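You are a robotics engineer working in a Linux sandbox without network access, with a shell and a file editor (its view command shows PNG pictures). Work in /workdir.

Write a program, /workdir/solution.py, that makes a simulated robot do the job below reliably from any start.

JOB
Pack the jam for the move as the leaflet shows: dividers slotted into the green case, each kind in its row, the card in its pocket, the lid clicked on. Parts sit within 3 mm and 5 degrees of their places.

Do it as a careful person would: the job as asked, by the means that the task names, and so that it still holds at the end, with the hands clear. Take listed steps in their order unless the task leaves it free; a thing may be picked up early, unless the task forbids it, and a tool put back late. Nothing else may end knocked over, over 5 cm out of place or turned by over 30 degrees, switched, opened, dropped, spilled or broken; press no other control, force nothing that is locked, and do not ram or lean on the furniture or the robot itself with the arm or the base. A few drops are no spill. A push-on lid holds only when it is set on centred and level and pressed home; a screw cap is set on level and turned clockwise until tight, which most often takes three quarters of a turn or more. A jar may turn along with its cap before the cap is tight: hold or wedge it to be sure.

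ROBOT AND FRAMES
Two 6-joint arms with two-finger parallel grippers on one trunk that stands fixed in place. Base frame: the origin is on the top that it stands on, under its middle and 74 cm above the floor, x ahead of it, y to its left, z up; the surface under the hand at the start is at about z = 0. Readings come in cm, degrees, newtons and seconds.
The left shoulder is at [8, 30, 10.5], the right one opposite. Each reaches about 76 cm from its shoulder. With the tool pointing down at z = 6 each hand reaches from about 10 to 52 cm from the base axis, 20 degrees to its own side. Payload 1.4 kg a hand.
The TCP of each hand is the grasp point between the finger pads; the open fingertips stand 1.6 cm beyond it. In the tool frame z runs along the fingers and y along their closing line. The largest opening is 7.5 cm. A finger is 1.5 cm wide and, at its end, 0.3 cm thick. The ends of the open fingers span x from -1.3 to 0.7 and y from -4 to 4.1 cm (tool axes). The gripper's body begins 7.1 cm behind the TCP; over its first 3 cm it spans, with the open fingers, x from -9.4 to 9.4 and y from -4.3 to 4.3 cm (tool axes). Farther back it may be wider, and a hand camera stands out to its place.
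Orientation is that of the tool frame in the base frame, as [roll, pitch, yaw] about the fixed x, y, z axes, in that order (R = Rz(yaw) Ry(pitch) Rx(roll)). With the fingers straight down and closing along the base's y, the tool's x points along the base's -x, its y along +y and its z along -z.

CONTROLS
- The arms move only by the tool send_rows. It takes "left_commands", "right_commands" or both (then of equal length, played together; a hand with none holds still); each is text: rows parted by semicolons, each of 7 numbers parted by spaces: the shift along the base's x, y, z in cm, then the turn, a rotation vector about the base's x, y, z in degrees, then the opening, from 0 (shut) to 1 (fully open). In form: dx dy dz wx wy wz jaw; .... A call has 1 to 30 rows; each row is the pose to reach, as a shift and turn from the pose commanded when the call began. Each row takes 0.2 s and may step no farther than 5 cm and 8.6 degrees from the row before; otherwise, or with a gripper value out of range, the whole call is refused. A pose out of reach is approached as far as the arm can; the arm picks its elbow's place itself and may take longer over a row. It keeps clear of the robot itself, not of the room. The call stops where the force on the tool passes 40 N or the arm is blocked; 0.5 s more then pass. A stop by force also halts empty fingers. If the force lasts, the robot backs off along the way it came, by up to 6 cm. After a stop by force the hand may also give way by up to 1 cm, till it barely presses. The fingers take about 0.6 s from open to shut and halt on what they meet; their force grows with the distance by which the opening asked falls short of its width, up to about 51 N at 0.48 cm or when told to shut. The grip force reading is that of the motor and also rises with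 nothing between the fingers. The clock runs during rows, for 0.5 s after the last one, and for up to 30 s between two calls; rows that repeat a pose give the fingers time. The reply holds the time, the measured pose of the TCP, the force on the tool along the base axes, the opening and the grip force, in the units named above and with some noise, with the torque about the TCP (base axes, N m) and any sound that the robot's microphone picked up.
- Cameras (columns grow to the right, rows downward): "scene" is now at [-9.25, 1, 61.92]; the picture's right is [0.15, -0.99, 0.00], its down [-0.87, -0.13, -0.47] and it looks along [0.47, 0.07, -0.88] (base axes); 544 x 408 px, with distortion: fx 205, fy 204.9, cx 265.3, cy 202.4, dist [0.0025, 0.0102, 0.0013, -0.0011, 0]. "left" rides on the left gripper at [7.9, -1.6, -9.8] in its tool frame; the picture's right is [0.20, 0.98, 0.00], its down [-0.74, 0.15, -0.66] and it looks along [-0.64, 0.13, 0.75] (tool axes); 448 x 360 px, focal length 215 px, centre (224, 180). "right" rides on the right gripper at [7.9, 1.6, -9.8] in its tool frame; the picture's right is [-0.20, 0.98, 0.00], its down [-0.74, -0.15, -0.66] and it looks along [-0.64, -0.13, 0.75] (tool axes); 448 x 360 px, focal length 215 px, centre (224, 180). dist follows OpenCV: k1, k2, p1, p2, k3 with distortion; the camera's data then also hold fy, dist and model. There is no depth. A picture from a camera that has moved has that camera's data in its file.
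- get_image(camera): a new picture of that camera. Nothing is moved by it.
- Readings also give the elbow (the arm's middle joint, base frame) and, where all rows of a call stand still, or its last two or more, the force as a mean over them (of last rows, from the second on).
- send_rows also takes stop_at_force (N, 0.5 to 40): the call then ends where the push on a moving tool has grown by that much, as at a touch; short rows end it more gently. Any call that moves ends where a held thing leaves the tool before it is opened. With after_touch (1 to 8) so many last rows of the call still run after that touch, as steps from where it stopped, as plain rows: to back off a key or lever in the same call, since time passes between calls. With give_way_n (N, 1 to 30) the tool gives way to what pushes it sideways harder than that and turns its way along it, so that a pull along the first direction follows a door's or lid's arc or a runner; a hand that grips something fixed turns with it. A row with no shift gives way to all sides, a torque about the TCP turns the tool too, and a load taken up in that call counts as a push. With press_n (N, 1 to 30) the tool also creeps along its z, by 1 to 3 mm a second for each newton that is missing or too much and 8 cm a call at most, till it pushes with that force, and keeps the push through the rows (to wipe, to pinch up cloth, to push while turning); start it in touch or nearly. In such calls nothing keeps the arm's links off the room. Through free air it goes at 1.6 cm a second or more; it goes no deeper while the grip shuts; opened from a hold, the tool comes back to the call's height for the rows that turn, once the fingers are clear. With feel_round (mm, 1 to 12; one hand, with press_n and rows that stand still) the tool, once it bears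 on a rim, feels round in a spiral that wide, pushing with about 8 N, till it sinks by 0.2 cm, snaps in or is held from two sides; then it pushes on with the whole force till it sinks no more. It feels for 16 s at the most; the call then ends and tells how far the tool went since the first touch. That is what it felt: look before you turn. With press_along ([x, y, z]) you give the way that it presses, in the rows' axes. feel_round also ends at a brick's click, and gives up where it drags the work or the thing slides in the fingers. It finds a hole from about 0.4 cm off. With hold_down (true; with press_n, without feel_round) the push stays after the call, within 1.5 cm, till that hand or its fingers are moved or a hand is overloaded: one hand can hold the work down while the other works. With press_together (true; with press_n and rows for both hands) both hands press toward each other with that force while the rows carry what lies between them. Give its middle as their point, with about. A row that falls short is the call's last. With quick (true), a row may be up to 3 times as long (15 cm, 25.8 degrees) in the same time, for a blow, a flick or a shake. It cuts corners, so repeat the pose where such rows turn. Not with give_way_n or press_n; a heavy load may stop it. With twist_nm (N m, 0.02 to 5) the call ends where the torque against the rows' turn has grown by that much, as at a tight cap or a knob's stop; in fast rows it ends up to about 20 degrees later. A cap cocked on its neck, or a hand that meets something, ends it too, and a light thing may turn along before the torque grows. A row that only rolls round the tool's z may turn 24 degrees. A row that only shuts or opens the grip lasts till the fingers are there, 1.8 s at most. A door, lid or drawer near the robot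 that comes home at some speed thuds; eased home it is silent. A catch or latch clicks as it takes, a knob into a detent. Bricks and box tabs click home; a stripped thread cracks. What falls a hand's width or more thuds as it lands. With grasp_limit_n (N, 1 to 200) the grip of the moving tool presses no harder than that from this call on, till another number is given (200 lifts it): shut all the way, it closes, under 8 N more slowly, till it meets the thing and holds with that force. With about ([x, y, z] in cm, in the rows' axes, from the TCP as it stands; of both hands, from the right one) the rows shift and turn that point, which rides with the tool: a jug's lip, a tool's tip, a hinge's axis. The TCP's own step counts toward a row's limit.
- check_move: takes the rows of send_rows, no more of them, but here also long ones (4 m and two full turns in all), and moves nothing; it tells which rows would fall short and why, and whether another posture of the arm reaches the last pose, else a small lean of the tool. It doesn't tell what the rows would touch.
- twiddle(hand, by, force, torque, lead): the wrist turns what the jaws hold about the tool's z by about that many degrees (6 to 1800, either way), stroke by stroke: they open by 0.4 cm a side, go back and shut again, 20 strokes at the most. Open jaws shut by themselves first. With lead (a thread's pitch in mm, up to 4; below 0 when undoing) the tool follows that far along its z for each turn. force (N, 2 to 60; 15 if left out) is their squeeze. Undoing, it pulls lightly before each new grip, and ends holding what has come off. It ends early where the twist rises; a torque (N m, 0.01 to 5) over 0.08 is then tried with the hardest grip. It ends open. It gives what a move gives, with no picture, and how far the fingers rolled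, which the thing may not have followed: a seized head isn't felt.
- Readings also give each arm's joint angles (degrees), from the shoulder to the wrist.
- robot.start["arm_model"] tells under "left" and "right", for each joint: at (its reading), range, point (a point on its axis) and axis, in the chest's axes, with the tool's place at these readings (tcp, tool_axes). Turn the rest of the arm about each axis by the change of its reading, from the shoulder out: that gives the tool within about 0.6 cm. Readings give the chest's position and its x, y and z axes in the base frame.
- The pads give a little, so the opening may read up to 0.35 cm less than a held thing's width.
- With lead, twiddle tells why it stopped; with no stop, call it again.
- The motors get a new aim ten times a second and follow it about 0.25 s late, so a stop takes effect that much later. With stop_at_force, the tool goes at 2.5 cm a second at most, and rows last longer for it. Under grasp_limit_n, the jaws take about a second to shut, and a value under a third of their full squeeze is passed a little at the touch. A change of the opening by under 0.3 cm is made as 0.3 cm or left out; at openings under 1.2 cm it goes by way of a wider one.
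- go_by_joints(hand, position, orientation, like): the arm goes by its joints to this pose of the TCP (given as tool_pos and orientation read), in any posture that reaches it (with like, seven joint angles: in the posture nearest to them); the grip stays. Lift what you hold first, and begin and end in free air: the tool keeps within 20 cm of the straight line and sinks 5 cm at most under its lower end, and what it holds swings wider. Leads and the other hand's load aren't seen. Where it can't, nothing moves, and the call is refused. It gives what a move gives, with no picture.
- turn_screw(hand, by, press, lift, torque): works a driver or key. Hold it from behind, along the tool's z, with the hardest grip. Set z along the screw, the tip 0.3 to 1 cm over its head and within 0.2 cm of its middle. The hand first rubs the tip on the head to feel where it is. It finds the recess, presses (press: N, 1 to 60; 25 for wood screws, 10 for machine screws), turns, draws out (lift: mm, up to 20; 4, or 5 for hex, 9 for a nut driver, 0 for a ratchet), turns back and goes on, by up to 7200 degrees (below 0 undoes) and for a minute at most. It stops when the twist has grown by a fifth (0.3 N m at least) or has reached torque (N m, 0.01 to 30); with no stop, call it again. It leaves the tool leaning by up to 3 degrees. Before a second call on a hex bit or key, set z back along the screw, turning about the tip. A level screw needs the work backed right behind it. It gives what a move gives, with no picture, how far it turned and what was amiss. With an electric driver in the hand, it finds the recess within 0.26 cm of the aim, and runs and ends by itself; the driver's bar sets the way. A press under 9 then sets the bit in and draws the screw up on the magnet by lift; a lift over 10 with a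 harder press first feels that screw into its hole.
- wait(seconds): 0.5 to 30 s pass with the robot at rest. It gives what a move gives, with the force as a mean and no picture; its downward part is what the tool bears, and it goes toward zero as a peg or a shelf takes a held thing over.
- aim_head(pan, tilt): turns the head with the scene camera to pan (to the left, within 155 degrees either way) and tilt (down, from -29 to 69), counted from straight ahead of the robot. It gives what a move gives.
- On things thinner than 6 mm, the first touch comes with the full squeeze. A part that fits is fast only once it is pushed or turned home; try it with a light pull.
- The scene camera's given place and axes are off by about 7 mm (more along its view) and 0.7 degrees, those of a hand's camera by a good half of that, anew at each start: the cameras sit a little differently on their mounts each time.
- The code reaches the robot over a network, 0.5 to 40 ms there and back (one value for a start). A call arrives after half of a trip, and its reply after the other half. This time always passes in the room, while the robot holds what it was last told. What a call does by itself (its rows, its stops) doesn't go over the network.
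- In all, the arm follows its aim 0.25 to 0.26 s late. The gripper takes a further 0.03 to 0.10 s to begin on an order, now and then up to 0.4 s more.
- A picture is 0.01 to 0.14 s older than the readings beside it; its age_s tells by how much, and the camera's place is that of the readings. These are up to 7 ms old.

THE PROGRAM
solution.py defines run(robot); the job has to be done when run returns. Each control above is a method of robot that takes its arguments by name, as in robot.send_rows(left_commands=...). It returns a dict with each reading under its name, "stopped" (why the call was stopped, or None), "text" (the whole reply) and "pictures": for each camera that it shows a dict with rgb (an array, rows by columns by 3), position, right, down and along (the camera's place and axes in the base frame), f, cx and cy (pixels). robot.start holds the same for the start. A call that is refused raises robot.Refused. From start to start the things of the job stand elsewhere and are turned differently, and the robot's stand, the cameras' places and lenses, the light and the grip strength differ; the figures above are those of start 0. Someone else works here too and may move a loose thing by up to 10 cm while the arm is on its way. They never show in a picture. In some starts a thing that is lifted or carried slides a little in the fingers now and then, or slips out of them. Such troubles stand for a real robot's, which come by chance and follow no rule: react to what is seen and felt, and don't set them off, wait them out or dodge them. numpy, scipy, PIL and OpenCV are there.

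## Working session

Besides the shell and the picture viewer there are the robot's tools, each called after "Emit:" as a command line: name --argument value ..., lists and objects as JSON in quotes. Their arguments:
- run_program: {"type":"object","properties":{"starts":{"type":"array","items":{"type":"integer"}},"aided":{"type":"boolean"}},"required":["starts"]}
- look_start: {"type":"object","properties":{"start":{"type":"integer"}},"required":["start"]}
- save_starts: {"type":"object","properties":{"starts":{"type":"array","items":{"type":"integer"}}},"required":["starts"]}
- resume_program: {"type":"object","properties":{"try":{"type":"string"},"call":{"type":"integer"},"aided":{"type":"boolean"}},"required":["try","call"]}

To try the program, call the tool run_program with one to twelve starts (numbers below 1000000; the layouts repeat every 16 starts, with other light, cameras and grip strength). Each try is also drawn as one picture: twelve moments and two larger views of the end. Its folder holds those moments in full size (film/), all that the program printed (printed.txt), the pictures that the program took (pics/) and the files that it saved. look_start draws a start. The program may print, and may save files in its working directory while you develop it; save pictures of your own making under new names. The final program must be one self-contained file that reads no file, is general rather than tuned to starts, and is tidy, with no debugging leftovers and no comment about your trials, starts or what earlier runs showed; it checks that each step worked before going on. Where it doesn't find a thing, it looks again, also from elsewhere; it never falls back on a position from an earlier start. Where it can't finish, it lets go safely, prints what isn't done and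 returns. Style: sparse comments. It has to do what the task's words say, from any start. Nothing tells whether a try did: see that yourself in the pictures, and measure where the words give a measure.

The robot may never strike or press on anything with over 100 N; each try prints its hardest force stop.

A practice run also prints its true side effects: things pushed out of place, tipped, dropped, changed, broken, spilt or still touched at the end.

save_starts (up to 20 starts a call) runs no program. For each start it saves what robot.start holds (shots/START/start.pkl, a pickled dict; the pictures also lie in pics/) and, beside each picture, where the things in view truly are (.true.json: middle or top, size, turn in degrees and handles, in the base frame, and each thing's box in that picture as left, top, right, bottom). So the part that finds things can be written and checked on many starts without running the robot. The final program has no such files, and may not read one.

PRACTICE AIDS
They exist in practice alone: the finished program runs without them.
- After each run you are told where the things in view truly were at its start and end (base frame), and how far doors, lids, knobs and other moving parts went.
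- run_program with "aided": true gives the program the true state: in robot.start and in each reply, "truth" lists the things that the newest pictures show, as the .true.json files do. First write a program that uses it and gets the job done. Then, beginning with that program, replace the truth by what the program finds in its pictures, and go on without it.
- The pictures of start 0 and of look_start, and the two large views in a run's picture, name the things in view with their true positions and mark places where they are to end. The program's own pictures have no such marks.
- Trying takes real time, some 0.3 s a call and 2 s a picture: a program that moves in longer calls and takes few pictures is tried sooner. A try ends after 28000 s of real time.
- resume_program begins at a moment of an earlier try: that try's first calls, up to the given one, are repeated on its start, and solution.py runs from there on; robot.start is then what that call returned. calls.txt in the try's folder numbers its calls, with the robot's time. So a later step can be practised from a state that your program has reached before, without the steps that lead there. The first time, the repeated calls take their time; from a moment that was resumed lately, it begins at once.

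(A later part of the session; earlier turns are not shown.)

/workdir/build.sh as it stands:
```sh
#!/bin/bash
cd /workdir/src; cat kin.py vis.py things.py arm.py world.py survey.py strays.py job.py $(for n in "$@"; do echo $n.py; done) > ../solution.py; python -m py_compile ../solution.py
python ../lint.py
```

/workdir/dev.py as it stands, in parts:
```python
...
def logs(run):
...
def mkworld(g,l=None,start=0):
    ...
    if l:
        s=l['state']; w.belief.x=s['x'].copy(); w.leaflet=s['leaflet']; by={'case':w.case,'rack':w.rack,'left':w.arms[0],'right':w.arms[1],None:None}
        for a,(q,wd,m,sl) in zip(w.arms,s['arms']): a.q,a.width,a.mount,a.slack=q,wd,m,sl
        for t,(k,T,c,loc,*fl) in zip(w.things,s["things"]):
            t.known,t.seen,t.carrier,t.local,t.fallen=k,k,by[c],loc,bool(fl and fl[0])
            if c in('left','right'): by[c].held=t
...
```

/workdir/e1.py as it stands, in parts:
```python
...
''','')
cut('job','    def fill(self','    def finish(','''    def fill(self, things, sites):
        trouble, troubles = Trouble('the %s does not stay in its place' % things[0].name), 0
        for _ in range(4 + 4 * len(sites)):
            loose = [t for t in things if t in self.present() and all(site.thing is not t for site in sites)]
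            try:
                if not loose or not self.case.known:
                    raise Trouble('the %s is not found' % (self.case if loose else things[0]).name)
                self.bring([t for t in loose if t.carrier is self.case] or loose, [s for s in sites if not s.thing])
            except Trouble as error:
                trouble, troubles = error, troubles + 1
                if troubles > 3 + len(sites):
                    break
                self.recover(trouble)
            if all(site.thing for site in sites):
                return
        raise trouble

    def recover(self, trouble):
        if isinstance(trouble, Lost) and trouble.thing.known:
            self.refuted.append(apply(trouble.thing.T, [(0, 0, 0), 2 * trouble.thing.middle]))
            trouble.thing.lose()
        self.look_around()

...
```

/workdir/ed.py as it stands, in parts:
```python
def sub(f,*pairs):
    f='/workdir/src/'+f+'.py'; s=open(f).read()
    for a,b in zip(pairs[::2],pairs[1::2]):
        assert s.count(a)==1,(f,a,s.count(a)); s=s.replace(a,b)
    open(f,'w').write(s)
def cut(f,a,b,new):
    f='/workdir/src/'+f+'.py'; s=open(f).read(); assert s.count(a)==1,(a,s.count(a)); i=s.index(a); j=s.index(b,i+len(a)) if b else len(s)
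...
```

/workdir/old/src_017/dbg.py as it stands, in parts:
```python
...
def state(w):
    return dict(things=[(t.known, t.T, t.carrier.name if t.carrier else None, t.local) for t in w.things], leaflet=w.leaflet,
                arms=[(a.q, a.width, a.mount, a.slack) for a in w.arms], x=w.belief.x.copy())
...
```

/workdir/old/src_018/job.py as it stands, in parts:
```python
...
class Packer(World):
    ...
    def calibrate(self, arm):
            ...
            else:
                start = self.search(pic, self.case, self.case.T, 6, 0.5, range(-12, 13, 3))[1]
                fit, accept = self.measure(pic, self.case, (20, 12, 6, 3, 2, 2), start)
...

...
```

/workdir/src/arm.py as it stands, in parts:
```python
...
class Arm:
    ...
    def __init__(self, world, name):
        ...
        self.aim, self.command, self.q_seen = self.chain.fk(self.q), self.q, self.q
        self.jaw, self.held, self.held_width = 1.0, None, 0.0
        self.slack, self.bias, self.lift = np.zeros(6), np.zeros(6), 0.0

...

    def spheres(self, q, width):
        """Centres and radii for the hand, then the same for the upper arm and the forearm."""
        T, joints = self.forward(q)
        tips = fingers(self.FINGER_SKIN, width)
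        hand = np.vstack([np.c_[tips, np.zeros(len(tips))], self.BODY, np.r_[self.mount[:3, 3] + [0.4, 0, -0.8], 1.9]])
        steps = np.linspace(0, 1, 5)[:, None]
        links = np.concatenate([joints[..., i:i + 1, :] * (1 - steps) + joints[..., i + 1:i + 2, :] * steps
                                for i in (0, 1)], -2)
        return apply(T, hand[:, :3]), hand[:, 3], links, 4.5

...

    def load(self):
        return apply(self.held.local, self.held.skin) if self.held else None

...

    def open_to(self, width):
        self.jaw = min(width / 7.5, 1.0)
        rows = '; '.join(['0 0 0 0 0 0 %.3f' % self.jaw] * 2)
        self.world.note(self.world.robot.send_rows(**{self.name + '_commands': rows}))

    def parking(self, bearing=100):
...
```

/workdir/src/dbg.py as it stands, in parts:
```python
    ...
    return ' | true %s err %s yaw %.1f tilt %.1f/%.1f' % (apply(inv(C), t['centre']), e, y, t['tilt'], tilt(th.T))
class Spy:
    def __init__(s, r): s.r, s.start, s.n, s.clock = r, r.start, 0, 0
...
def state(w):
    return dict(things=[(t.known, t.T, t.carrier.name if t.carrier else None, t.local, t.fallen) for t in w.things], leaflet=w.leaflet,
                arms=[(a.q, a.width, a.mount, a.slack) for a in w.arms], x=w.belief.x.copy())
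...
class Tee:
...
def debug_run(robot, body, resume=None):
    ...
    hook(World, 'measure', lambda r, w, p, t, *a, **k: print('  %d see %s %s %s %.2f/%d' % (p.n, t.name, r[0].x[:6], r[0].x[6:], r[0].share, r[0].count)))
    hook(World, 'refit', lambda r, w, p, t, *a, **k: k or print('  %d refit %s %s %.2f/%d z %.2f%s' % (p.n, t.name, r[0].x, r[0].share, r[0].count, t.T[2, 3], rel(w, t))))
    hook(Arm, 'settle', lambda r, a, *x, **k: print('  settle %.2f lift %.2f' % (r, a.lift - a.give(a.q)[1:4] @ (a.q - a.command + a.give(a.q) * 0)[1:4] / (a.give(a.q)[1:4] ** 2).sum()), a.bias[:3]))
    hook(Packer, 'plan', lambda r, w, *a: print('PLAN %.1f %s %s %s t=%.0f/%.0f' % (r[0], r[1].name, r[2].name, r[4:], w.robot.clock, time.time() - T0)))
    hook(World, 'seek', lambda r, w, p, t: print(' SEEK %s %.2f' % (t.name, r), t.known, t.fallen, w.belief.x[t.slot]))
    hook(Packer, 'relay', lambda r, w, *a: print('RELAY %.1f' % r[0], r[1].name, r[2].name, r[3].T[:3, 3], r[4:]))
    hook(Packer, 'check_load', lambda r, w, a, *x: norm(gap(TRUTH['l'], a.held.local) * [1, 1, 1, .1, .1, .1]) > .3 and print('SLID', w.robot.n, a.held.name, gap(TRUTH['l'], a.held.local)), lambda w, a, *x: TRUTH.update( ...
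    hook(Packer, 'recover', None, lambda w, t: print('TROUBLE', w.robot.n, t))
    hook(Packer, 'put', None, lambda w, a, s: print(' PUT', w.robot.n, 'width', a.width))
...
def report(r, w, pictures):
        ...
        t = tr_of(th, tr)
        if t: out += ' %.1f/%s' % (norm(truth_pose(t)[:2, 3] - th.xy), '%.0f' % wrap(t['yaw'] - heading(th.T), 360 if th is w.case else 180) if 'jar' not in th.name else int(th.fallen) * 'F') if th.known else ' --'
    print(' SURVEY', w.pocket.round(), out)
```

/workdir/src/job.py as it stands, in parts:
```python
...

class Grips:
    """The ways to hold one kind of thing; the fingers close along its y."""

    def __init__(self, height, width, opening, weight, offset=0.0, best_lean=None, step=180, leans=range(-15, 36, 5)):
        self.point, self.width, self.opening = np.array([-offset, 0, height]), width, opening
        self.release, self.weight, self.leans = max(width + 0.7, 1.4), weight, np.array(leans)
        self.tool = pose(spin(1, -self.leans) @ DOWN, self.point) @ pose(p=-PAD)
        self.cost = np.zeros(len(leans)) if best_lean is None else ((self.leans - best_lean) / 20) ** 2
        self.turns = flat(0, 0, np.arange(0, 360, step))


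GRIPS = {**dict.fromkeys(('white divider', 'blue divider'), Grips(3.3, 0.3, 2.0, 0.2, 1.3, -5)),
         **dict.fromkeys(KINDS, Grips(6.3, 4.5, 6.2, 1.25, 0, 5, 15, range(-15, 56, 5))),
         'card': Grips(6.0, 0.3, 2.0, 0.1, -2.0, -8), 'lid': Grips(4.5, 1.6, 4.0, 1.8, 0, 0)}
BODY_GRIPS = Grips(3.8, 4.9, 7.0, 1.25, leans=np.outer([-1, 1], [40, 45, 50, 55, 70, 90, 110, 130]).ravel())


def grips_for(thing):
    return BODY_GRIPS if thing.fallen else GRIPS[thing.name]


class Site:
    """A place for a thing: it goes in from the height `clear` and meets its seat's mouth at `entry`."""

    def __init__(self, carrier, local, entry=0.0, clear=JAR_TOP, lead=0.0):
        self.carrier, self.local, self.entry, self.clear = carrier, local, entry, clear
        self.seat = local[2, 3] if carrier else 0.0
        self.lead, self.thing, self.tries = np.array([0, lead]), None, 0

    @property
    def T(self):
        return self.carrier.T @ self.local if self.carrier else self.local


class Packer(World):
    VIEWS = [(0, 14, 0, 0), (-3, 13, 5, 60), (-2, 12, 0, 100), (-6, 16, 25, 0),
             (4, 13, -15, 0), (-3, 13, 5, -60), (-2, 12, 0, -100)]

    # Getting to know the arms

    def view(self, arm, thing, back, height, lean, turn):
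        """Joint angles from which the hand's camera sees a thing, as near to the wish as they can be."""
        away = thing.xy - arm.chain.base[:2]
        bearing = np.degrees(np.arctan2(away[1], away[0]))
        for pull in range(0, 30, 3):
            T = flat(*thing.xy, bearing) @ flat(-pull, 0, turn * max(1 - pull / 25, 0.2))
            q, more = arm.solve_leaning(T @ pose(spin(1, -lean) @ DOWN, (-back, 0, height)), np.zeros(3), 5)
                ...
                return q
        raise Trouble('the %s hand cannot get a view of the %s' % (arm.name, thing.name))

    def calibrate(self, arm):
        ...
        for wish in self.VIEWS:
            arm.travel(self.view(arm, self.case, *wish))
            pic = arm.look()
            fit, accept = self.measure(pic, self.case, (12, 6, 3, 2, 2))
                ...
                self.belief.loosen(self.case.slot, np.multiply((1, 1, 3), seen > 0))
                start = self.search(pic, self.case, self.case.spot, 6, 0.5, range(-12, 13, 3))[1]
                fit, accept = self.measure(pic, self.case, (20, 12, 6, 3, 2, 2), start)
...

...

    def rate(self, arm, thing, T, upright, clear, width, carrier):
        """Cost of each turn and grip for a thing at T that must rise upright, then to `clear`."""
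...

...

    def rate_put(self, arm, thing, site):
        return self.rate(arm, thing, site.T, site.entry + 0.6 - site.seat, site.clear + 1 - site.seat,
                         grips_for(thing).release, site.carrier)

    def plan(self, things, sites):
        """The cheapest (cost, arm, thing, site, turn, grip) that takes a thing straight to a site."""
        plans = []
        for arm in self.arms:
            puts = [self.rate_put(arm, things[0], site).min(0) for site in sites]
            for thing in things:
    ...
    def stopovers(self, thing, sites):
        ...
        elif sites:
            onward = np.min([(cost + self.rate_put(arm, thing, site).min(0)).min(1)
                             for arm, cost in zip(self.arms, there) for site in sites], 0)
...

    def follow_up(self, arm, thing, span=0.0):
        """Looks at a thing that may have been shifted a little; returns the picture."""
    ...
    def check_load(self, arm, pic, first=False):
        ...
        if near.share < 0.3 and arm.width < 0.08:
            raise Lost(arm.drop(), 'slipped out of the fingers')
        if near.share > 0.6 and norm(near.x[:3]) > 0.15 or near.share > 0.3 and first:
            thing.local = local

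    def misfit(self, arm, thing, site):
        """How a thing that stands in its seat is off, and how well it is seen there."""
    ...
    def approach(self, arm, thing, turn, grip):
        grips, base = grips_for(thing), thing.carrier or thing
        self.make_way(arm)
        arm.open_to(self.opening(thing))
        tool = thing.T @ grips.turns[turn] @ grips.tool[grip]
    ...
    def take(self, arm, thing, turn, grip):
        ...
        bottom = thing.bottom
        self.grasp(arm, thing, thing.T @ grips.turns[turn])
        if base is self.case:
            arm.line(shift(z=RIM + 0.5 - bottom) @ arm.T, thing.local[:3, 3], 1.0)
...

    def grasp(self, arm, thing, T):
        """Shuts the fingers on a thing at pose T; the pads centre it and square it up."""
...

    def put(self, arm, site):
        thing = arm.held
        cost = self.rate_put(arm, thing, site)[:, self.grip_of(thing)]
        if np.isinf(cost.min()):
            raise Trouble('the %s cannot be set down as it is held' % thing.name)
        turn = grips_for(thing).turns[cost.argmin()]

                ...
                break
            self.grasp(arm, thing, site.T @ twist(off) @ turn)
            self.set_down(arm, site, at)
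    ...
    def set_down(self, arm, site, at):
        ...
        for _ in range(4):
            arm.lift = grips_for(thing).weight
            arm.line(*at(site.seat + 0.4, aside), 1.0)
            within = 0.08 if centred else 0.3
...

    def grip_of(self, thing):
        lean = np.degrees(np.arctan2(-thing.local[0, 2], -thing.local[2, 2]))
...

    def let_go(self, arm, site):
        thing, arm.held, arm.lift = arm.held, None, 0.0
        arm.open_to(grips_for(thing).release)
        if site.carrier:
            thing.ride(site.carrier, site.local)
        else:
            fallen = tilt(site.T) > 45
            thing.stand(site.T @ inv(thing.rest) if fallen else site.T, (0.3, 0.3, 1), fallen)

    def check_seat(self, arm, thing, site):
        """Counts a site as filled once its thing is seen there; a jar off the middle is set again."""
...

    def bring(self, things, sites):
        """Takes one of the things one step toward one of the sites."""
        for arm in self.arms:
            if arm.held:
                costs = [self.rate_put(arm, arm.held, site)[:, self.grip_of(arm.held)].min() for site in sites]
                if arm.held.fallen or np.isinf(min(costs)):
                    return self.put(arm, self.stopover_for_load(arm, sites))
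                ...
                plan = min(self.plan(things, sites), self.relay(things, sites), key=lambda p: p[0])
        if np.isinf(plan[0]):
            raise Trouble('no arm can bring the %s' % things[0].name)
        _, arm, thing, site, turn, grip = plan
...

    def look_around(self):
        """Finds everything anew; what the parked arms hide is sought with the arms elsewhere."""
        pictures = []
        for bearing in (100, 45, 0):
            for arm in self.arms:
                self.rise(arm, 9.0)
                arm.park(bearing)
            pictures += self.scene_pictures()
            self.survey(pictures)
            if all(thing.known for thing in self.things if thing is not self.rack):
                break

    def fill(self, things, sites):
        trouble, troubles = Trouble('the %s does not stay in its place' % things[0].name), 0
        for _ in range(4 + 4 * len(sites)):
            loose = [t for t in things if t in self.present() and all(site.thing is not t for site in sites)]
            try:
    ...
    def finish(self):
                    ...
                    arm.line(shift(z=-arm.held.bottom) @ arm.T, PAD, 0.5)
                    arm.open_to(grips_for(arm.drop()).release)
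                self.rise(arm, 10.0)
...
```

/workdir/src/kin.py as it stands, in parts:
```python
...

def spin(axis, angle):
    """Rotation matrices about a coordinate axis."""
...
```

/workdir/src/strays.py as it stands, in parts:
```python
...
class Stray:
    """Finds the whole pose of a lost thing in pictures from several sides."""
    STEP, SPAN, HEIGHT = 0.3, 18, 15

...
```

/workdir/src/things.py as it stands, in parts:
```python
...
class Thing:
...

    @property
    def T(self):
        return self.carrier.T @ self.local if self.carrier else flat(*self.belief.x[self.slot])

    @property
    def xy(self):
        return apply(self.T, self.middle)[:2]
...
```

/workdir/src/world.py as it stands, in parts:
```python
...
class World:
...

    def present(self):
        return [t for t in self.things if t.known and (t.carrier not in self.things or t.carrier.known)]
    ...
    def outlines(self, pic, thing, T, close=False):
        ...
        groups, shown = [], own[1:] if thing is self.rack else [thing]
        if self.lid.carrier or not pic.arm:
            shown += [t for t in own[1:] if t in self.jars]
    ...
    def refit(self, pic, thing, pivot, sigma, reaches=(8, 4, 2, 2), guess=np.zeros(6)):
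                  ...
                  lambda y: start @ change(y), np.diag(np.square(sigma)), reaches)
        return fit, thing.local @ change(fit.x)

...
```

```bash
cd /workdir; cat > e2.py <<'E'
from ed import *
sub('arm',
"""    def spheres(self, q, width):
        \"\"\"Centres and radii for the hand, then the same for the upper arm and the forearm.\"\"\"
        T, joints = self.forward(q)
        tips = fingers(self.FINGER_SKIN, width)
        hand = np.vstack([np.c_[tips, np.zeros(len(tips))], self.BODY, np.r_[self.mount[:3, 3] + [0.4, 0, -0.8], 1.9]])
""","""    def hand(self, width):
        \"\"\"Centres and radii of spheres that stand for the hand, in the tool frame.\"\"\"
        tips = fingers(self.FINGER_SKIN, width)
        hand = np.vstack([np.c_[tips, np.zeros(len(tips))], self.BODY, np.r_[self.mount[:3, 3] + [0.4, 0, -0.8], 1.9]])
        return hand[:, :3], hand[:, 3]

    def spheres(self, q, width):
        \"\"\"Centres and radii for the hand, then the same for the upper arm and the forearm.\"\"\"
        (T, joints), (hand, radii) = self.forward(q), self.hand(width)
""",
"apply(T, hand[:, :3]), hand[:, 3], links","apply(T, hand), radii, links",
"""    def load(self):""","""    def strain(self, q):
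        \"\"\"How awkward postures are; infinite at the joints' limits.\"\"\"
        margin = self.chain.margin(q)
        return np.where(margin > 2, 4 / np.maximum(margin, 2) + (q[..., 4] / 30) ** 2 + (q[..., 5] / 127) ** 2, np.inf)

    def load(self):""",
"""    def open_to(self, width):
        self.jaw = min(width / 7.5, 1.0)
        rows = '; '.join(['0 0 0 0 0 0 %.3f' % self.jaw] * 2)
        self.world.note(self.world.robot.send_rows(**{self.name + '_commands': rows}))
""","""    def open_to(self, width, squeeze=200):
        limit = {'grasp_limit_n': squeeze} if squeeze != self.squeeze else {}
        self.jaw, self.squeeze = min(width / 7.5, 1.0), squeeze
        rows = '; '.join(['0 0 0 0 0 0 %.3f' % self.jaw] * 2)
        self.world.note(self.world.robot.send_rows(**{self.name + '_commands': rows}, **limit))
""",
"self.jaw, self.held, self.held_width = 1.0, None, 0.0","self.jaw, self.squeeze, self.held, self.held_width = 1.0, 200, None, 0.0")

cut('job','class Grips:','class Site:','''class Grips:
    """Ways to hold a thing: poses of the pads in its frame, and the turns that leave the thing alike.

    The fingers close along its y, or from edge to edge in the directions `across`: then gently, and the
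    last `sink` of the way may be barred by what it lies on.
    """

    def __init__(self, name, points, width, opening, leans, best=None, across=None):
        sides = [np.eye(3)] if across is None else spin(1, across) @ spin(0, 90)
        ways = list(itertools.product(sides, points, leans))
        pads = np.array([pose(side @ spin(1, -lean) @ DOWN, point) for side, point, lean in ways])
        cost = np.array([3.0 if best is None else ((lean - best) / 20) ** 2 for _, _, lean in ways])
        body = apply(pads, Arm.BODY[:, :3] - PAD)
        free = (distance(body, np.eye(4), BULK[name][0]) - Arm.BODY[:, 3]).min(1) > 0.5
        self.pads, self.tool, self.cost = pads[free], pads[free] @ pose(p=-PAD), cost[free]
        self.width, self.opening, self.usual = width, opening, best is not None
        self.squeeze, self.sink = (200, 0.0) if across is None else (8, 0.75)
        self.turns = flat(0, 0, np.arange(0, 360, 15 if name in KINDS else 180))

    def at(self, T, tool=None):
        """Tool poses, by turn and grip, for the thing at poses T."""
        return T[..., None, None, :, :] @ self.turns[:, None] @ (self.tool if tool is None else tool)


def all_grips(name):
    """The usual grips from above come first; the others are for a thing that lies askew."""
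    leans, round_about, aslant = range(-15, 36, 5), range(0, 360, 20), range(-30, 46, 15)
    if name == 'lid':
        return [Grips(name, [(0, 0, 4.5)], 1.6, 4.0, leans, 0)]
    if name == 'card':
        return [Grips(name, [(2, 0, 6)], 0.3, 2.0, leans, -8),
                Grips(name, patch((-2, 2), (1.2, 5.6)), 0.3, 2.0, round_about),
                Grips(name, [(0, 0, 2.4)], 6.4, 7.5, aslant, across=(90, -90))]
    if name in KINDS:
        return [Grips(name, [(0, 0, 6.3)], 4.5, 6.2, range(-15, 56, 5), 5),
                Grips(name, [(0, 0, 6.3)], 4.5, 5.2, range(-30, 31, 10)),
                Grips(name, [(0, 0, 3.0)], 4.9, 6.6, range(40, 321, 10))]
    return [Grips(name, [(-1.3, 0, 3.3)], 0.3, 2.0, leans, -5),
            Grips(name, patch((-7.3, -5.5, 5.5, 7.3), (1.1, 3.3)), 0.3, 2.0, round_about),
            Grips(name, patch((-5.5, 5.5), [2.2]), 4.4, 6.2, aslant, across=(0, 180))]


GRIPS = {name: all_grips(name) for name in WEIGHTS}


def usual(thing):
    return GRIPS[thing.name][0]


def release(width):
    """An opening that just lets go of a width."""
    return max(width + 0.7, 1.4)


''')
sub('job',
"""    def view(self, arm, thing, back, height, lean, turn):
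        \"\"\"Joint angles from which the hand's camera sees a thing, as near to the wish as they can be.\"\"\"
        away = thing.xy - arm.chain.base[:2]
""","""    def view(self, arm, spot, back, height, lean, turn):
        \"\"\"Joint angles from which the hand's camera sees a spot, as near to the wish as they can be.\"\"\"
        away = spot - arm.chain.base[:2]
""",
"T = flat(*thing.xy, bearing) @","T = flat(*spot, bearing) @",
"raise Trouble('the %s hand cannot get a view of the %s' % (arm.name, thing.name))","raise Trouble('the %s hand cannot get a view' % arm.name)",
"            arm.travel(self.view(arm, self.case, *wish))\n            pic","            arm.travel(self.view(arm, self.case.xy, *wish))\n            pic",
"                arm.travel(self.view(arm, self.case, *wish))","                arm.travel(self.view(arm, self.case.xy, *wish))",
"self.case, self.case.spot, 6","self.case, self.case.T, 6")
cut('job','    def rate(self','    def misfit(','''    def rate(self, arm, tool, upright, clear, width, ignore, way=(0.0,)):
        """Cost of tool poses that are reached from distances `way` back, rise `upright`, then to `clear`."""
        q = arm.solve(tool[..., None, :, :] @ shift(z=-np.array(way)))
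        cost = np.maximum(arm.strain(q).max(-1), arm.strain(arm.solve(shift(z=upright) @ tool)))
        ok = np.isfinite(cost)
        if ok.any():
            lean = arm.solve_leaning(shift(z=clear) @ tool[ok], PAD, 3)[1]
            with self.supposing({a: a.parking() for a in self.arms if a is not arm}):
                room = arm.clearance(q[ok], width, ignore).min(-1)
            cost[ok] += (lean / 15) ** 2 + np.where(room > 0, 0.3 / (np.abs(room) + 0.1), np.inf)
        return cost

    @contextlib.contextmanager
    def supposing(self, postures):
        before = {arm: arm.q for arm in postures}
        for arm in postures:
            arm.q = postures[arm]
        yield
        for arm in before:
            arm.q = before[arm]

    def rate_usual(self, arm, thing, tool, carrier, upright, clear, width):
        cost = self.rate(arm, tool, upright, clear, width, [thing] + [self.case] * (carrier is self.case))
        return np.where((tilt(tool) > 142) | (carrier is None), cost, np.inf)

    def opening(self, thing):
        return release(usual(thing).width) if thing.carrier is self.case else usual(thing).opening

    def rate_pick(self, arm, thing, T=None):
        """By turn and grip, for the thing where it is, or at poses T on the table."""
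        T, carrier = (thing.T, thing.carrier) if T is None else (T, None)
        upright = {self.rack: 1.8, self.case: RIM}.get(carrier, 0.6)
        return self.rate_usual(arm, thing, usual(thing).at(T), carrier, upright, 6, self.opening(thing))

    def rate_put(self, arm, thing, site):
        """By turn and grip; an arm that holds the thing has just the one grip."""
        tool = usual(thing).at(site.T, inv(thing.local) if arm.held is thing else None)
        return self.rate_usual(arm, thing, tool, site.carrier, site.entry + 0.6 - site.seat,
                               site.clear + 1 - site.seat, release(usual(thing).width))

    def plan(self, things, sites):
        """The cheapest (cost, arm, thing, site, turn, grip) that takes a thing straight to a site."""
        plans = []
        for arm in self.arms:
            puts = [self.rate_put(arm, things[0], site).min(0) for site in sites]
            for thing in things:
                picks = self.rate_pick(arm, thing) + usual(thing).cost
                for site, put in zip(sites, puts):
                    cost = picks + put
                    plans.append((cost.min(), arm, thing, site) + least(cost))
        return min(plans, key=lambda plan: plan[0])

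    def stopovers(self, thing, sites):
        """Free poses on the table, what it costs each arm's grips to be there, and the cost from there on."""
        x, y = np.meshgrid(np.arange(12, 42, 3), np.arange(-36, 37, 3))
        poses = np.concatenate([flat(x.ravel(), y.ravel(), yaw)
                                for yaw in ([0] if thing in self.jars else range(0, 180, 30))])
        poses = poses[self.room(apply(poses, np.vstack([thing.skin, thing.middle])) * [1, 1, 0] + UP * 2.1,
                                [thing]).min(-1) > 2]
        if not len(poses):
            raise Trouble('there is no room to set down the %s' % thing.name)
        there = {arm: self.rate_pick(arm, thing, poses).min(1) + usual(thing).cost for arm in self.arms}
        onward = [(there[arm] + self.rate_usual_put(arm, thing, site)).min(1) for arm in self.arms for site in sites]
        return poses, there, np.min(onward, 0) if sites else np.zeros(len(poses))

    def relay(self, things, sites):
        """The cheapest plan that takes a thing to a stopover."""
        plans = []
        for thing in things:
            poses, there, onward = self.stopovers(thing, sites)
            for arm in self.arms:
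                cost = self.rate_pick(arm, thing) + there[arm][:, None] + onward[:, None, None]
                spot, turn, grip = least(cost)
                plans.append((cost.min(), arm, thing, Site(None, poses[spot]), turn, grip))
        return min(plans, key=lambda plan: plan[0])

    def stopover_for_load(self, arm, sites):
        poses, _, onward = self.stopovers(arm.held, sites)
        cost = self.rate_put(arm, arm.held, Site(None, poses)).min((1, 2)) + onward
        return Site(None, poses[cost.argmin()]) if np.isfinite(cost.min()) else None

    def plan_rescue(self, thing):
        """The cheapest (arm, grips, turn, grip) for a thing that lies askew."""
        plans, upright = [], RIM if distance(thing.T[:3, 3], self.case.T, self.case.bulk[0]) < 0 else 1.8
        for arm, grips in itertools.product(self.arms, GRIPS[thing.name]):
            way = grips.sink + np.array([0, 0.7, 1.4, 2.5, 4, 7])
            cost = self.rate(arm, grips.at(thing.T), upright, 7, grips.opening, [thing, self.case], way) + grips.cost
            plans.append((cost.min(), arm, grips) + least(cost))
        plan = min(plans, key=lambda plan: plan[0])
        if np.isinf(plan[0]):
            raise Trouble('no hand can get at the %s' % thing.name)
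        return plan[1:]

    def plan_handover(self, giver, taker, sites):
        """The giver's joint angles, and the taker's (grips, turn, grip), that bring the load on best."""
        thing, way = giver.held, shift(z=-np.array([0, 3.5, 7]))
        spots = list(itertools.product((25, 32), (-7, 0, 7), (19, 25)))
        turns = Rotation.from_quat(np.random.default_rng(0).normal(size=(2500, 4))).as_matrix()
        T = pose(turns[:, None], spots).reshape(-1, 4, 4) @ pose(p=-thing.middle)
        offers = giver.solve(T[:, None] @ inv(thing.local) @ way)
        effort = giver.strain(offers).max(1) + 8 / np.maximum(giver.chain.margin(offers).min(1), 1)
        best = np.argsort(effort)[:600]
        (given, radii), plans = giver.hand(giver.width + 1.5), []
        for grips in GRIPS[thing.name]:
            tools, (hand, more) = grips.at(thing.local), taker.hand(grips.opening + 1)
            apart = np.min([(norm(apply(tools @ back, hand)[..., None, :] - given) - more[:, None] - radii)
                            .min((-1, -2)) for back in way], 0)
            onward = 10 * (not grips.usual) + grips.cost + np.where(apart > 1.3, 3 / np.abs(apart), np.inf)
            if grips.usual and thing in self.plates:
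                onward += np.min([self.rate_usual_put(taker, thing, site) for site in sites], 0)
            q = taker.solve(grips.at(T[best]))
            cost = effort[best, None, None] + onward + taker.strain(q) + 20 / np.maximum(taker.chain.margin(q), 1)
            plans += [(cost.flat[i], grips) + np.unravel_index(i, cost.shape) for i in np.argsort(cost, None)[:150]]
        for cost, grips, i, turn, grip in sorted(plans, key=lambda plan: plan[0]):
            offer, q = offers[best[i], 0], taker.solve(grips.at(T[best[i]])[turn, grip] @ way)
            with self.supposing({giver: offer, taker: taker.parking()}):
                free = (giver.clearance(offer, None, [thing], giver.load()) > 2.5
                        and taker.clearance(q, grips.opening + 1, [thing]).min() > 0)
            if free and np.isfinite(cost) and taker.chain.margin(q).min() > 5:
                return offer, grips, turn, grip
        raise Trouble('the %s cannot be handed over' % thing.name)

    # Looking

    def sight(self, pic, thing, span=0.0):
        """Corrects the place of a thing on the table, and the arm's errors, from a hand's picture."""
        start = self.search(pic, thing, thing.T, span, 0.3, range(-6, 7, 3))[1] if span else None
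        fit, accept = self.measure(pic, thing, start=start)
        good = fit.share > (0.35 if self.lid.carrier is self.case else 0.45) and fit.count > 15
        if good:
            accept()
        return fit.share * good

    def check_unmoved(self, pic, thing):
        """A long thing that has been shifted along itself still half fits where it was."""
        spot = self.search(pic, thing, thing.T, 10.2, 0.6, range(-15, 16, 5))[1]
        score, spot = self.search(pic, thing, spot, 0.9, 0.3, range(-4, 5, 2))
        if norm(spot[:2, 3] - thing.xy) > 1 and score > self.search(pic, thing, thing.T, 0.6, 0.3, (-2, 0, 2))[0]:
            before = thing.T
            share = self.measure(pic, thing)[0].share
            self.belief.loosen(thing.slot, (3, 3, 8))
            if self.measure(pic, thing, start=spot)[0].share > max(share + 0.05, 0.5):
                raise Lost(thing)

    def follow_up(self, arm, thing, span=0.0):
        """Looks at a thing that may have been shifted a little; returns the picture."""
        pic = clear = arm.look()
        if self.lid.carrier in (self.case, *self.arms):
            clear = pic.unveiled(apply(inv(pic.T) @ self.lid.T, self.lid.skin))
        self.belief.loosen(thing.slot, (0.03, 0.03, 0.1))
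        share = self.sight(clear, thing, span)
        if not share:
            self.belief.loosen(thing.slot, (1, 1, 3))
            share = self.sight(clear, thing, 2.4)
        if not share or share < 0.75 and thing not in self.jars and self.shifted(clear, thing, share):
            raise Lost(thing)
        pic.T = clear.T
        return pic

    def check_load(self, arm, pic, first=False):
        """Makes sure of the thing in the hand, and notices where it has slid in the fingers."""
        thing, point = arm.held, apply(inv(arm.held.local), PAD)
        near, local = self.refit(pic, thing, point, (0.15, 0.03, 0.1, 0.15, 0.4, 0.15))
        if near.share < (0.85 if thing in self.plates[:4] and first else 0.65):
            guesses = list(itertools.product((-0.6, 0, 0.6), (0, -0.6), range(-21, 22, 7)))
            guesses += [(x, z, 0) for x in np.arange(-3, 3.1, 0.6) for z in (-0.4, 0.4) if thing in self.plates]
            fits = [self.refit(pic, thing, point, (0.3, 0.03, 0.3, 0.15, 2.5, 0.15), guess=np.array([x, 0, z, 0, a, 0]))
                    for x, z, a in guesses]
            wide, slid = max(fits, key=lambda fit: fit[0].share - 0.002 * tilt(inv(thing.local) @ fit[1]))
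            if wide.share > max(0.7, near.share + 0.13):
                thing.local = slid
                return
        if near.share < 0.3 and arm.width < 0.08:
            raise Lost(arm.drop(), 'slipped out of the fingers')
        if near.share > 0.6 and norm(near.x[:3]) > 0.15 or near.share > 0.3 and first:
            thing.local = local

    def pinpoint(self, pic, thing, spread):
        """The pose on its carrier that a thing has in a picture, if it is seen well, else the one it had."""
        guesses = np.vstack([np.zeros(6), np.eye(3, 6), -np.eye(3, 6)]) * spread
        reaches = (16, 8, 4, 2, 2) if spread > 0.6 else (8, 4, 2, 2)
        fit, local = max((self.refit(pic, thing, thing.middle, np.repeat([0.6, 3], 3) * spread, reaches, guess)
                          for guess in guesses), key=lambda fit: fit[0].share)
        return local if fit.share > 0.4 and fit.count > 12 else thing.local

    def locate(self, thing, scene):
        """Looks for a lost thing from several sides: where it was last, then where its colour shows."""
        key = thing.shapes[0].key
        for spot in [thing.xy, *self.seeds(self.without_known(scene), key, 3, 3)]:
            for _ in range(2):
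                views = self.look_over(spot)
                stray = Stray(self, thing, spot, views + scene[-3:])
                score, T = stray.search()
                last, spot = spot, apply(T, thing.middle)[:2]
                if score < stray.ENOUGH or norm(spot - last) < 9:
                    break
            if score > stray.ENOUGH:
                thing.ride(Table, T)
                T = T @ stray.right_way_up([(pic, self.pinpoint(pic, thing, 0.5)) for pic in views])
                thing.ride(Table, T)
                if thing not in self.plates and tilt(T) < 7 and T[2, 3] < 0.6 < self.room(T[:3, 3] + UP, [thing]):
                    thing.stand(T, (0.5, 0.5, 3))
                return

    def look_over(self, spot):
        arm, views = min(self.arms, key=lambda arm: abs(norm(spot - arm.chain.base[:2]) - 28)), []
        for other in self.arms:
            other.park()
        for wish in self.VIEWS_OF_STRAYS:
            with contextlib.suppress(Trouble):
                arm.travel(self.view(arm, spot, *wish))
                views.append(arm.look())
        return views

''')
cut('job','    def check_unmoved(','    def follow_up(','''    def shifted(self, pic, thing, share):
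        """Whether a thing fits better some way off: a long one that is shifted along itself half fits anywhere."""
        spot = self.search(pic, thing, thing.T, 10.2, 0.6, range(-15, 16, 5))[1]
        spot = self.search(pic, thing, spot, 0.9, 0.3, range(-4, 5, 2))[1]
        fit = self.refit(pic, thing, np.zeros(3), (0.3, 0.3, 0.1, 0.3, 0.3, 1.5), guess=gap(np.eye(4), inv(thing.T) @ spot))[0]
        return norm(spot[:2, 3] - thing.xy) > 0.7 and fit.share > share + 0.05

''')
sub('job',
"""        fit = self.refit(pic, thing, np.zeros(3), (0.3, 0.3, 0.1, 0.3, 0.3, 1.5), guess=gap(np.eye(4), inv(thing.T) @ spot))[0]
        return norm(spot[:2, 3] - thing.xy) > 0.7 and fit.share > share + 0.05
""","""        step = gap(np.eye(4), inv(thing.T) @ spot)
        fit = self.refit(pic, thing, np.zeros(3), (0.3, 0.3, 0.1, 0.3, 0.3, 1.5), guess=step)[0]
        return norm((step + fit.x)[:2]) > 0.7 and fit.share > share + 0.05
""",
"""    def rate_put(self, arm, thing, site):
        \"\"\"By turn and grip; an arm that holds the thing has just the one grip.\"\"\"
        tool = usual(thing).at(site.T, inv(thing.local) if arm.held is thing else None)
        return self.rate_usual(arm, thing, tool, site.carrier, site.entry + 0.6 - site.seat,
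                               site.clear + 1 - site.seat, release(usual(thing).width))
""","""    def rate_put(self, arm, thing, site, held=False):
        \"\"\"By grip, at the best turn; for the grip that the thing is held by, by turn.\"\"\"
        tool = usual(thing).at(site.T, inv(thing.local) if held else None)
        return self.rate_usual(arm, thing, tool, site.carrier, site.entry + 0.6 - site.seat,
                               site.clear + 1 - site.seat, release(usual(thing).width)).min(-1 if held else -2)
""",
"self.rate_put(arm, things[0], site).min(0)","self.rate_put(arm, things[0], site)",
"self.rate_usual_put(arm, thing, site)","self.rate_put(arm, thing, site)",
"self.rate_usual_put(taker, thing, site)","self.rate_put(taker, thing, site)",
"Site(None, poses)).min((1, 2))","Site(None, poses), True).min(1)",
"""             (4, 13, -15, 0), (-3, 13, 5, -60), (-2, 12, 0, -100)]
""","""             (4, 13, -15, 0), (-3, 13, 5, -60), (-2, 12, 0, -100)]
    VIEWS_OF_STRAYS = [(0, 16, 0, 100), (-2, 16, 5, 50), (2, 16, 0, 0), (-2, 16, 5, -50), (0, 16, 0, -100)]
""",
"""        grips, base = grips_for(thing), thing.carrier or thing
        self.make_way""","""        grips, base = usual(thing), thing.carrier or thing
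        self.make_way""",
"""        grips, base = grips_for(thing), thing.carrier or thing

""","""        grips, base = usual(thing), thing.carrier or thing

""",
"self.grasp(arm, thing, thing.T @ grips.turns[turn])\n","self.grasp(arm, thing, thing.T @ grips.turns[turn], grips, grip)\n",
"""        cost = self.rate_put(arm, thing, site)[:, self.grip_of(thing)]
""","""        cost = self.rate_put(arm, thing, site, True)
""",
"turn = grips_for(thing).turns[cost.argmin()]","turn = usual(thing).turns[cost.argmin()]",
"self.grasp(arm, thing, site.T @ twist(off) @ turn)","self.grasp(arm, thing, site.T @ twist(off) @ turn, usual(thing))",
"            arm.lift = grips_for(thing).weight\n","            arm.lift = WEIGHTS[thing.name]\n",
"self.grasp(arm, thing, thing.T @ grips.turns[turn], grips, grip)\n","self.grasp(arm, thing, thing.T @ grips.turns[turn], grips)\n        thing.ready = True\n")
cut('job','    def grasp(','    def put(','''    def grasp(self, arm, thing, T, grips, grip=0):
        """Shuts the fingers on a thing at pose T; the pads centre it and square it up."""
        pads, opening = inv(arm.T) @ T @ grips.pads[grip], arm.width
        arm.open_to(0, grips.squeeze)
        if abs(arm.width - grips.width) > 0.6 or arm.width < 0.08:
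            arm.open_to(opening)
            raise Trouble('the fingers miss the %s' % thing.name) if thing.carrier in self.arms else Lost(thing)
        pitch = np.degrees(np.arctan2(pads[0, 2], pads[2, 2]))
        thing.ride(arm, pose(spin(1, pitch), pads[:3, 3] * [1, 0, 1]) @ inv(grips.pads[grip]))
        arm.held, arm.held_width, arm.lift = thing, arm.width, WEIGHTS[thing.name]

    def seize(self, arm, thing, grips, turn, grip):
        """Closes in on a thing that lies askew or in the other hand, along the fingers."""
        def tool(back):
            return thing.T @ grips.turns[turn] @ grips.tool[grip] @ shift(z=-back)

        arm.open_to(grips.opening + (thing.carrier in self.arms))
        self.hover(arm, tool(7), PAD)
        try:
            for spread, back in ((1.0, 5), (0.5, 3.5), (0.3, 1.3), (0.15, 1.3)):
                thing.local = self.pinpoint(arm.look(), thing, spread)
                off = arm.settle(tool(back), PAD, 0.2, 1)
            if off > 0.8:
                raise Trouble('the fingers do not get to the %s' % thing.name)
            arm.line(tool(0), PAD, 0.5)
            self.grasp(arm, thing, thing.T @ grips.turns[turn], grips, grip)
        except Trouble:
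            arm.line(arm.T @ shift(z=-5), PAD, 1.0)
            raise
        thing.ready = grips.usual and thing in self.plates

    def rescue(self, thing):
        arm, grips, turn, grip = self.plan_rescue(thing)
        self.make_way(arm)
        self.seize(arm, thing, grips, turn, grip)
        arm.line(shift(z=1.8) @ arm.T, PAD, 0.5)
        self.rise(arm, 8.0)
        if grips.usual:
            self.check_load(arm, arm.look(), True)

    def hand_over(self, giver, sites):
        taker, thing = next(arm for arm in self.arms if arm is not giver), giver.held
        offer, grips, turn, grip = self.plan_handover(giver, taker, sites)
        taker.park()
        giver.travel(offer)
        self.seize(taker, thing, grips, turn, grip)
        giver.held, giver.lift = None, 0.0
        giver.open_to(giver.width + 1.5)
        giver.line(giver.T @ shift(z=-7), PAD, 1.0)
        giver.park()
        if grips.usual:
            self.check_load(taker, taker.look(), True)

''')
cut('job','    def grip_of(','    def check_seat(','''    def let_go(self, arm, site):
        thing, arm.held, arm.lift = arm.held, None, 0.0
        arm.open_to(release(usual(thing).width))
        if site.carrier:
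            thing.ride(site.carrier, site.local)
        else:
            thing.stand(site.T, (0.3, 0.3, 1))

''')
cut('job','    def bring(','        if np.isinf(plan[0]):\n            raise Trouble(\'no arm can bring','''    def pass_on(self, arm, sites):
        """Puts the load in a site; if its grip is unfit for that, on the table or into the other hand."""
        thing = arm.held
        costs = [self.rate_put(arm, thing, site, True).min() for site in sites]
        if thing.ready and np.isfinite(min(costs)):
            return self.put(arm, sites[np.argmin(costs)])
        stopover = thing not in self.plates and self.stopover_for_load(arm, sites)
        return self.put(arm, stopover) if stopover else self.hand_over(arm, sites)

    def bring(self, things, sites):
        """Takes one of the things one step toward one of the sites."""
        for thing in things:
            if thing.carrier in self.arms:
                return self.pass_on(thing.carrier, sites)
        for thing in things:
            if thing.carrier is Table:
                return self.rescue(thing)
        plan = self.plan(things, sites)
        if plan[0] > 9 and not things[0].carrier:
            self.look_around()
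            plan = min(self.plan(things, sites), self.relay(things, sites), key=lambda p: p[0])
''')
cut('job','    def look_around(','    def fill(','''    def look_around(self):
        """Finds everything anew; what the parked arms hide is sought with the arms elsewhere."""
        pictures = []
        for bearing in (100, 45, 0):
            for arm in self.arms:
                self.rise(arm, 9.0 if arm.held else 13.0)
                arm.park(bearing)
            pictures += self.scene_pictures()
            self.survey(pictures)
            if self.case.known and all(thing.known or thing.seen for thing in self.jars + [self.lid]):
                break
        for thing in [self.lid] + self.plates + self.jars:
            if thing.seen and not thing.known:
                self.locate(thing, pictures[:3])

''')
sub('job',"range(4 + 4 * len(sites))","range(10 + 6 * len(sites))",
"""        if isinstance(trouble, Lost) and trouble.thing.known:
            self.refuted.append(apply(trouble.thing.T, [(0, 0, 0), 2 * trouble.thing.middle]))
            trouble.thing.lose()
""","""        for thing in self.things:
            if thing.carrier is Table or isinstance(trouble, Lost) and thing is trouble.thing:
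                thing.lose()
""",
"""                if arm.held:
                    self.put(arm, self.stopover_for_load(arm, []))
""","""                stopover = arm.held and self.stopover_for_load(arm, [])
                if stopover:
                    self.put(arm, stopover)
""",
"arm.open_to(grips_for(arm.drop()).release)","arm.drop()\n                    arm.open_to(release(arm.width))")
sub('strays',"STEP, SPAN, HEIGHT = 0.3, 18, 15","STEP, SPAN, HEIGHT, ENOUGH = 0.3, 18, 15, 0.25")
sub('world',"fit, thing.local @ change(fit.x)","fit, inv(thing.carrier.T if thing.carrier else np.eye(4)) @ thing.T @ change(fit.x)",
"if self.lid.carrier or not pic.arm:","if self.lid.carrier in (self.case, *self.arms) or not pic.arm:")
sub('kin',"def spin(",'''def least(cost):
    return np.unravel_index(cost.argmin(), cost.shape)


def spin(''')
sub('dbg',"t.local, t.fallen)","t.local)",
"t.name, r), t.known, t.fallen, w.belief.x[t.slot]))","t.name, 0), t.known, w.belief.x[t.slot]))")
sub('ex6',"int(th.fallen) * 'F'","(th.carrier is Table) * 'F'")
s=open('dev.py').read().replace("t.known,t.seen,t.carrier,t.local,t.fallen=k,k,by[c],loc,bool(fl and fl[0])","t.known,t.seen,t.carrier,t.local=k,k,by[c],loc").replace("None:None}","None:None,'table':g['Table']}");open('dev.py','w').write(s)
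E
python e2.py; ./build.sh dbg ex6; grep -n "grips_for\|\.spot\|\.rest\b\|fallen\|lid.carrier" src/{kin,vis,things,arm,world,survey,strays,job}.py
```

```text
ATTR? w sum 288
src/world.py:60:        if self.lid.carrier in (self.case, *self.arms) or not pic.arm:
src/survey.py:182:        for thing in [self.case] + [self.rack] * stocked + [self.lid] * (not self.lid.carrier):
src/job.py:238:        good = fit.share > (0.35 if self.lid.carrier is self.case else 0.45) and fit.count > 15
src/job.py:254:        if self.lid.carrier in (self.case, *self.arms):Traceback (most recent call last):
  File "/workdir/e2.py", line 496, in <module>
    sub('ex6',"int(th.fallen) * 'F'","(th.carrier is Table) * 'F'")
    ~~~^^^^^^^^^^^^^^^^^^^^^^^^^^^^^^^^^^^^^^^^^^^^^^^^^^^^^^^^^^^^
  File "/workdir/ed.py", line 4, in sub
    assert s.count(a)==1,(f,a,s.count(a)); s=s.replace(a,b)
           ^^^^^^^^^^^^^
AssertionError: ('/workdir/src/ex6.py', "int(th.fallen) * 'F'", 0)
```

```bash
cd /workdir; cat > e2.py <<'E'
from ed import *
sub('dbg',"int(th.fallen) * 'F'","(th.carrier is Table) * 'F'")
s=open('dev.py').read().replace("t.known,t.seen,t.carrier,t.local,t.fallen=k,k,by[c],loc,bool(fl and fl[0])","t.known,t.seen,t.carrier,t.local=k,k,by[c],loc").replace("None:None}","None:None,'table':g['Table']}");open('dev.py','w').write(s)
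sub('world',"if self.lid.carrier in (self.case, *self.arms) or not pic.arm:","if self.veiled or not pic.arm:",
"    def present(self):",'''    @property
    def veiled(self):
        """Whether the case is seen through the lid."""
        return self.lid.carrier in (self.case, *self.arms)

    def present(self):''')
sub('job',"0.35 if self.lid.carrier is self.case else","0.35 if self.veiled else","if self.lid.carrier in (self.case, *self.arms):","if self.veiled:",
"""                self.rise(arm, 9.0 if arm.held else 13.0)
""","""                with contextlib.suppress(Trouble):
                    self.rise(arm, 9.0 if arm.held else 12.5)
""",
"""            if self.case.known and all(thing.known or thing.seen for thing in self.jars + [self.lid]):
""","""            if all(t.seen for t in self.jars + [self.lid]) and all(t.carrier in self.present() for t in self.things
                                                                   if t.carrier in self.things) and self.case.known:
""")
cut('job','    def look_around(','    def fill(','''    def look_around(self):
        """Finds everything anew; what the parked arms hide is sought with the arms elsewhere."""
        pictures, loose = [], [self.lid] + self.plates + self.jars
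        carriers = {self.case} | {plate.carrier for plate in self.plates} & {self.rack}
        for bearing in (100, 45, 0):
            for arm in self.arms:
                with contextlib.suppress(Trouble):
                    self.rise(arm, 9.0 if arm.held else 12.5)
                arm.park(bearing)
            pictures += self.scene_pictures()
            self.survey(pictures)
            if all(thing.known for thing in carriers) and all(thing.known or thing.seen for thing in loose):
                break
        for thing in loose:
            if thing.seen and not thing.known:
                self.locate(thing, pictures[:3])

''')
cut('job','    def fill(','    def recover(','''    def fill(self, things, sites):
        trouble, troubles = None, 0
        for _ in range(10 + 6 * len(sites)):
            try:
                if trouble:
                    self.recover(trouble)
                loose = [t for t in things if t in self.present() and all(site.thing is not t for site in sites)]
                if not loose or not self.case.known:
                    raise Trouble('the %s is not found' % (self.case if loose else things[0]).name)
                self.bring([t for t in loose if t.carrier is self.case] or loose, [s for s in sites if not s.thing])
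                trouble = None
            except Trouble as error:
                trouble, troubles = error, troubles + 1
                if troubles > 3 + len(sites):
                    break
            if all(site.thing for site in sites):
                return
        raise trouble or Trouble('the %s does not stay in its place' % things[0].name)

''')
sub('dbg',"    hook(Packer, 'recover', None,",'''    hook(Stray, 'search', lambda r, s: print(' STRAY', s.world.robot.n, s.thing.name, '%.2f' % r[0], apply(r[1], s.thing.middle), r[1][2, :3], 't=%.0f' % (time.time() - T0)))
    hook(Packer, 'locate', lambda r, w, t, s: print('LOCATED', w.robot.n, t.name, t.known and (apply(t.T, t.middle).round(1), t.T[2, :3].round(1), not t.carrier), off(t)))
    hook(Packer, 'plan_rescue', lambda r, w, t: print('RESCUE', r[0].name, GRIPS[t.name].index(r[1]), r[1].pads[r[3], :3, 3], 'tilt %.0f' % tilt(r[1].at(t.T)[r[2], r[3]])))
    hook(Packer, 'plan_handover', lambda r, w, a, b, s: print('HANDOVER', w.robot.n, GRIPS[a.held.name].index(r[1]), r[0].round(), 't=%.0f' % (time.time() - T0)))
    hook(Packer, 'pinpoint', lambda r, w, p, t, s: print('  %d pin %s %.2f' % (p.n, t.name, s), gap(np.eye(4), inv(t.local) @ r), off(t)))
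    hook(Packer, 'grasp', lambda r, w, a, *x: print(' GRASP', w.robot.n, a.width))
    hook(Packer, 'recover', None,''',
"class Spy:",'''def off(th):
    t = tr_of(th, [t for l in LOG[-3:] for t in l['truth'] or []])
    return '| true %s tilt %.0f/%.0f' % (np.array(t['centre']) - apply(th.T, th.middle), t['tilt'], tilt(th.T)) if t else '| unseen'
class Spy:''',
"lambda r, w, p, t, *a, **k: k or print('  %d refit","lambda r, w, p, t, *a, **k: k or len(a) > 3 or print('  %d refit")
E
python e2.py; ./build.sh dbg ex6
cat > t30.py <<'E'
from dev import *
import time
g=load('kin','vis','things','arm','world','survey','strays','job'); globals().update(g)
for n,G in GRIPS.items(): print(n,[len(x.tool) for x in G],end='; ')
L=logs('019_start8'); print('\nplate widths',sorted(round(l['state']['arms'][1][1],2) for l in L if 'right' in [t[2] for t in l['state']['things'][3:8]])[:5])
l=min(L,key=lambda l:abs(l['n']-88)); rng=np.random.default_rng(0)
for k in range(9):
    w=mkworld(g,l); 
    for a in w.arms: a.q=a.parking()
    steps=list(w.steps()); i=[1,4,5][k%3]; th=steps[i][0][0]; sites=steps[i][1]
    while 1:
        T=flat(rng.uniform(15,45),rng.uniform(-40,40),rng.uniform(0,360),2.45 if i==5 else .15)@pose(spin(0,rng.choice([90,-90])))@pose(p=-th.middle)
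        if w.room(apply(T,th.skin)*[1,1,0]+UP*2,[th]).min()>.3: break
    th.ride(Table,T); t0=time.time()
    try:
        arm,G,turn,grip=w.plan_rescue(th); tool=G.at(T)[turn,grip]
        print(th.name,th.xy,arm.name,GRIPS[th.name].index(G),G.pads[grip,:3,3],'tilt %.0f'%tilt(tool),'%.1fs'%(time.time()-t0),end=' ')
        arm.q=arm.solve(shift(z=8)@tool); arm.held=th; arm.width=G.width; th.ride(arm,inv(G.tool[grip])); t0=time.time()
        other=w.arms[arm is w.arms[0]]
        if i==5: print('stop',w.stopover_for_load(arm,sites) is not None,end=' ')
        offer,G,turn,grip=w.plan_handover(arm,other,sites); arm.q=offer
        print('\n   HO',GRIPS[th.name].index(G),offer.round(),other.solve(G.at(th.T)[turn,grip]).round(),'tilts %.0f %.0f'%(tilt(arm.T),tilt(G.at(th.T)[turn,grip])),th.T[:3,3],'%.1fs'%(time.time()-t0))
    except Trouble as e: print(th.name,th.xy,e)
E
python t30.py
```

```text
ATTR? w sum 288
lid [11]; card [11, 64, 12]; white divider [11, 108, 24]; blue divider [11, 108, 24]; cherry jar [15, 7, 29]; peach jar [15, 7, 29]; fig jar [15, 7, 29]; 
plate widths [0.19, 0.19, 0.19, 0.19, 0.19]
white divider [26.51 39.78] left 2 [-5.5  0.   2.2] tilt 165 0.1s 
   HO 1 [-51. -15. 113.  27.  -2.  10.] [ 40. -25. 116.  10.  -3.  25.] tilts 127 100 [30.2  -1.36 24.67] 0.5s
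card [25.73  5.72] left 2 [0.  0.  2.4] tilt 165 0.0s 
   HO 0 [-37. -50. 138.  22.   7. -88.] [ 56. -30. 139. -19.  -6.  25.] tilts 112 90 [26.59  9.93 25.25] 0.3s
cherry jar [ 16.76 -13.11] left 2 [0. 0. 3.] tilt 155 0.1s stop False 
   HO 0 [-51. -13. 129. -14.  -1. -96.] [ 43. -42. 132.  19.  12.  50.] tilts 104 108 [34.97 -5.67 24.38] 3.9s
white divider [ 44.04 -38.82] right 2 [5.5 0.  2.2] tilt 180 0.0s 
   HO 0 [ 61. -17. 139. -10.   1. -95.] [-41. -19. 106.  58.  13. -19.] tilts 111 145 [24.85  6.2  16.97] 0.5s
card [ 43.72 -28.1 ] no hand can get at the card
cherry jar [39.06 33.88] left 2 [0. 0. 3.] tilt 160 0.1s stop False 
   HO 0 [-61. -38. 141.  -8.   3.  36.] [ 49. -19.  99.  49.  -7.  28.] tilts 97 128 [25.86  2.11 22.53] 3.8s
white divider [36.96  9.15] left 2 [5.5 0.  2.2] tilt 180 0.0s 
   HO 0 [-51. -10. 105.  54.  17.  -6.] [  67.  -37.  146.    7.    9. -103.] tilts 148 116 [26.58  1.27 18.34] 0.5s
card [ 42.87 -34.71] right 2 [0.  0.  2.4] tilt 165 0.0s 
   HO 0 [ 51. -27. 146. -28.  -3. -50.] [-45. -18. 105.  27.   8.  -6.] tilts 91 115 [33.56 -2.21 23.04] 0.3s
cherry jar [ 17.   -12.46] right 2 [0. 0. 3.] tilt 170 0.1s stop False 
   HO 0 [ 28. -35. 133.  15.  -9.  89.] [-56. -21. 135. -20.  -9. -52.] tilts 113 96 [34.51 -9.19 24.83] 3.9s
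```

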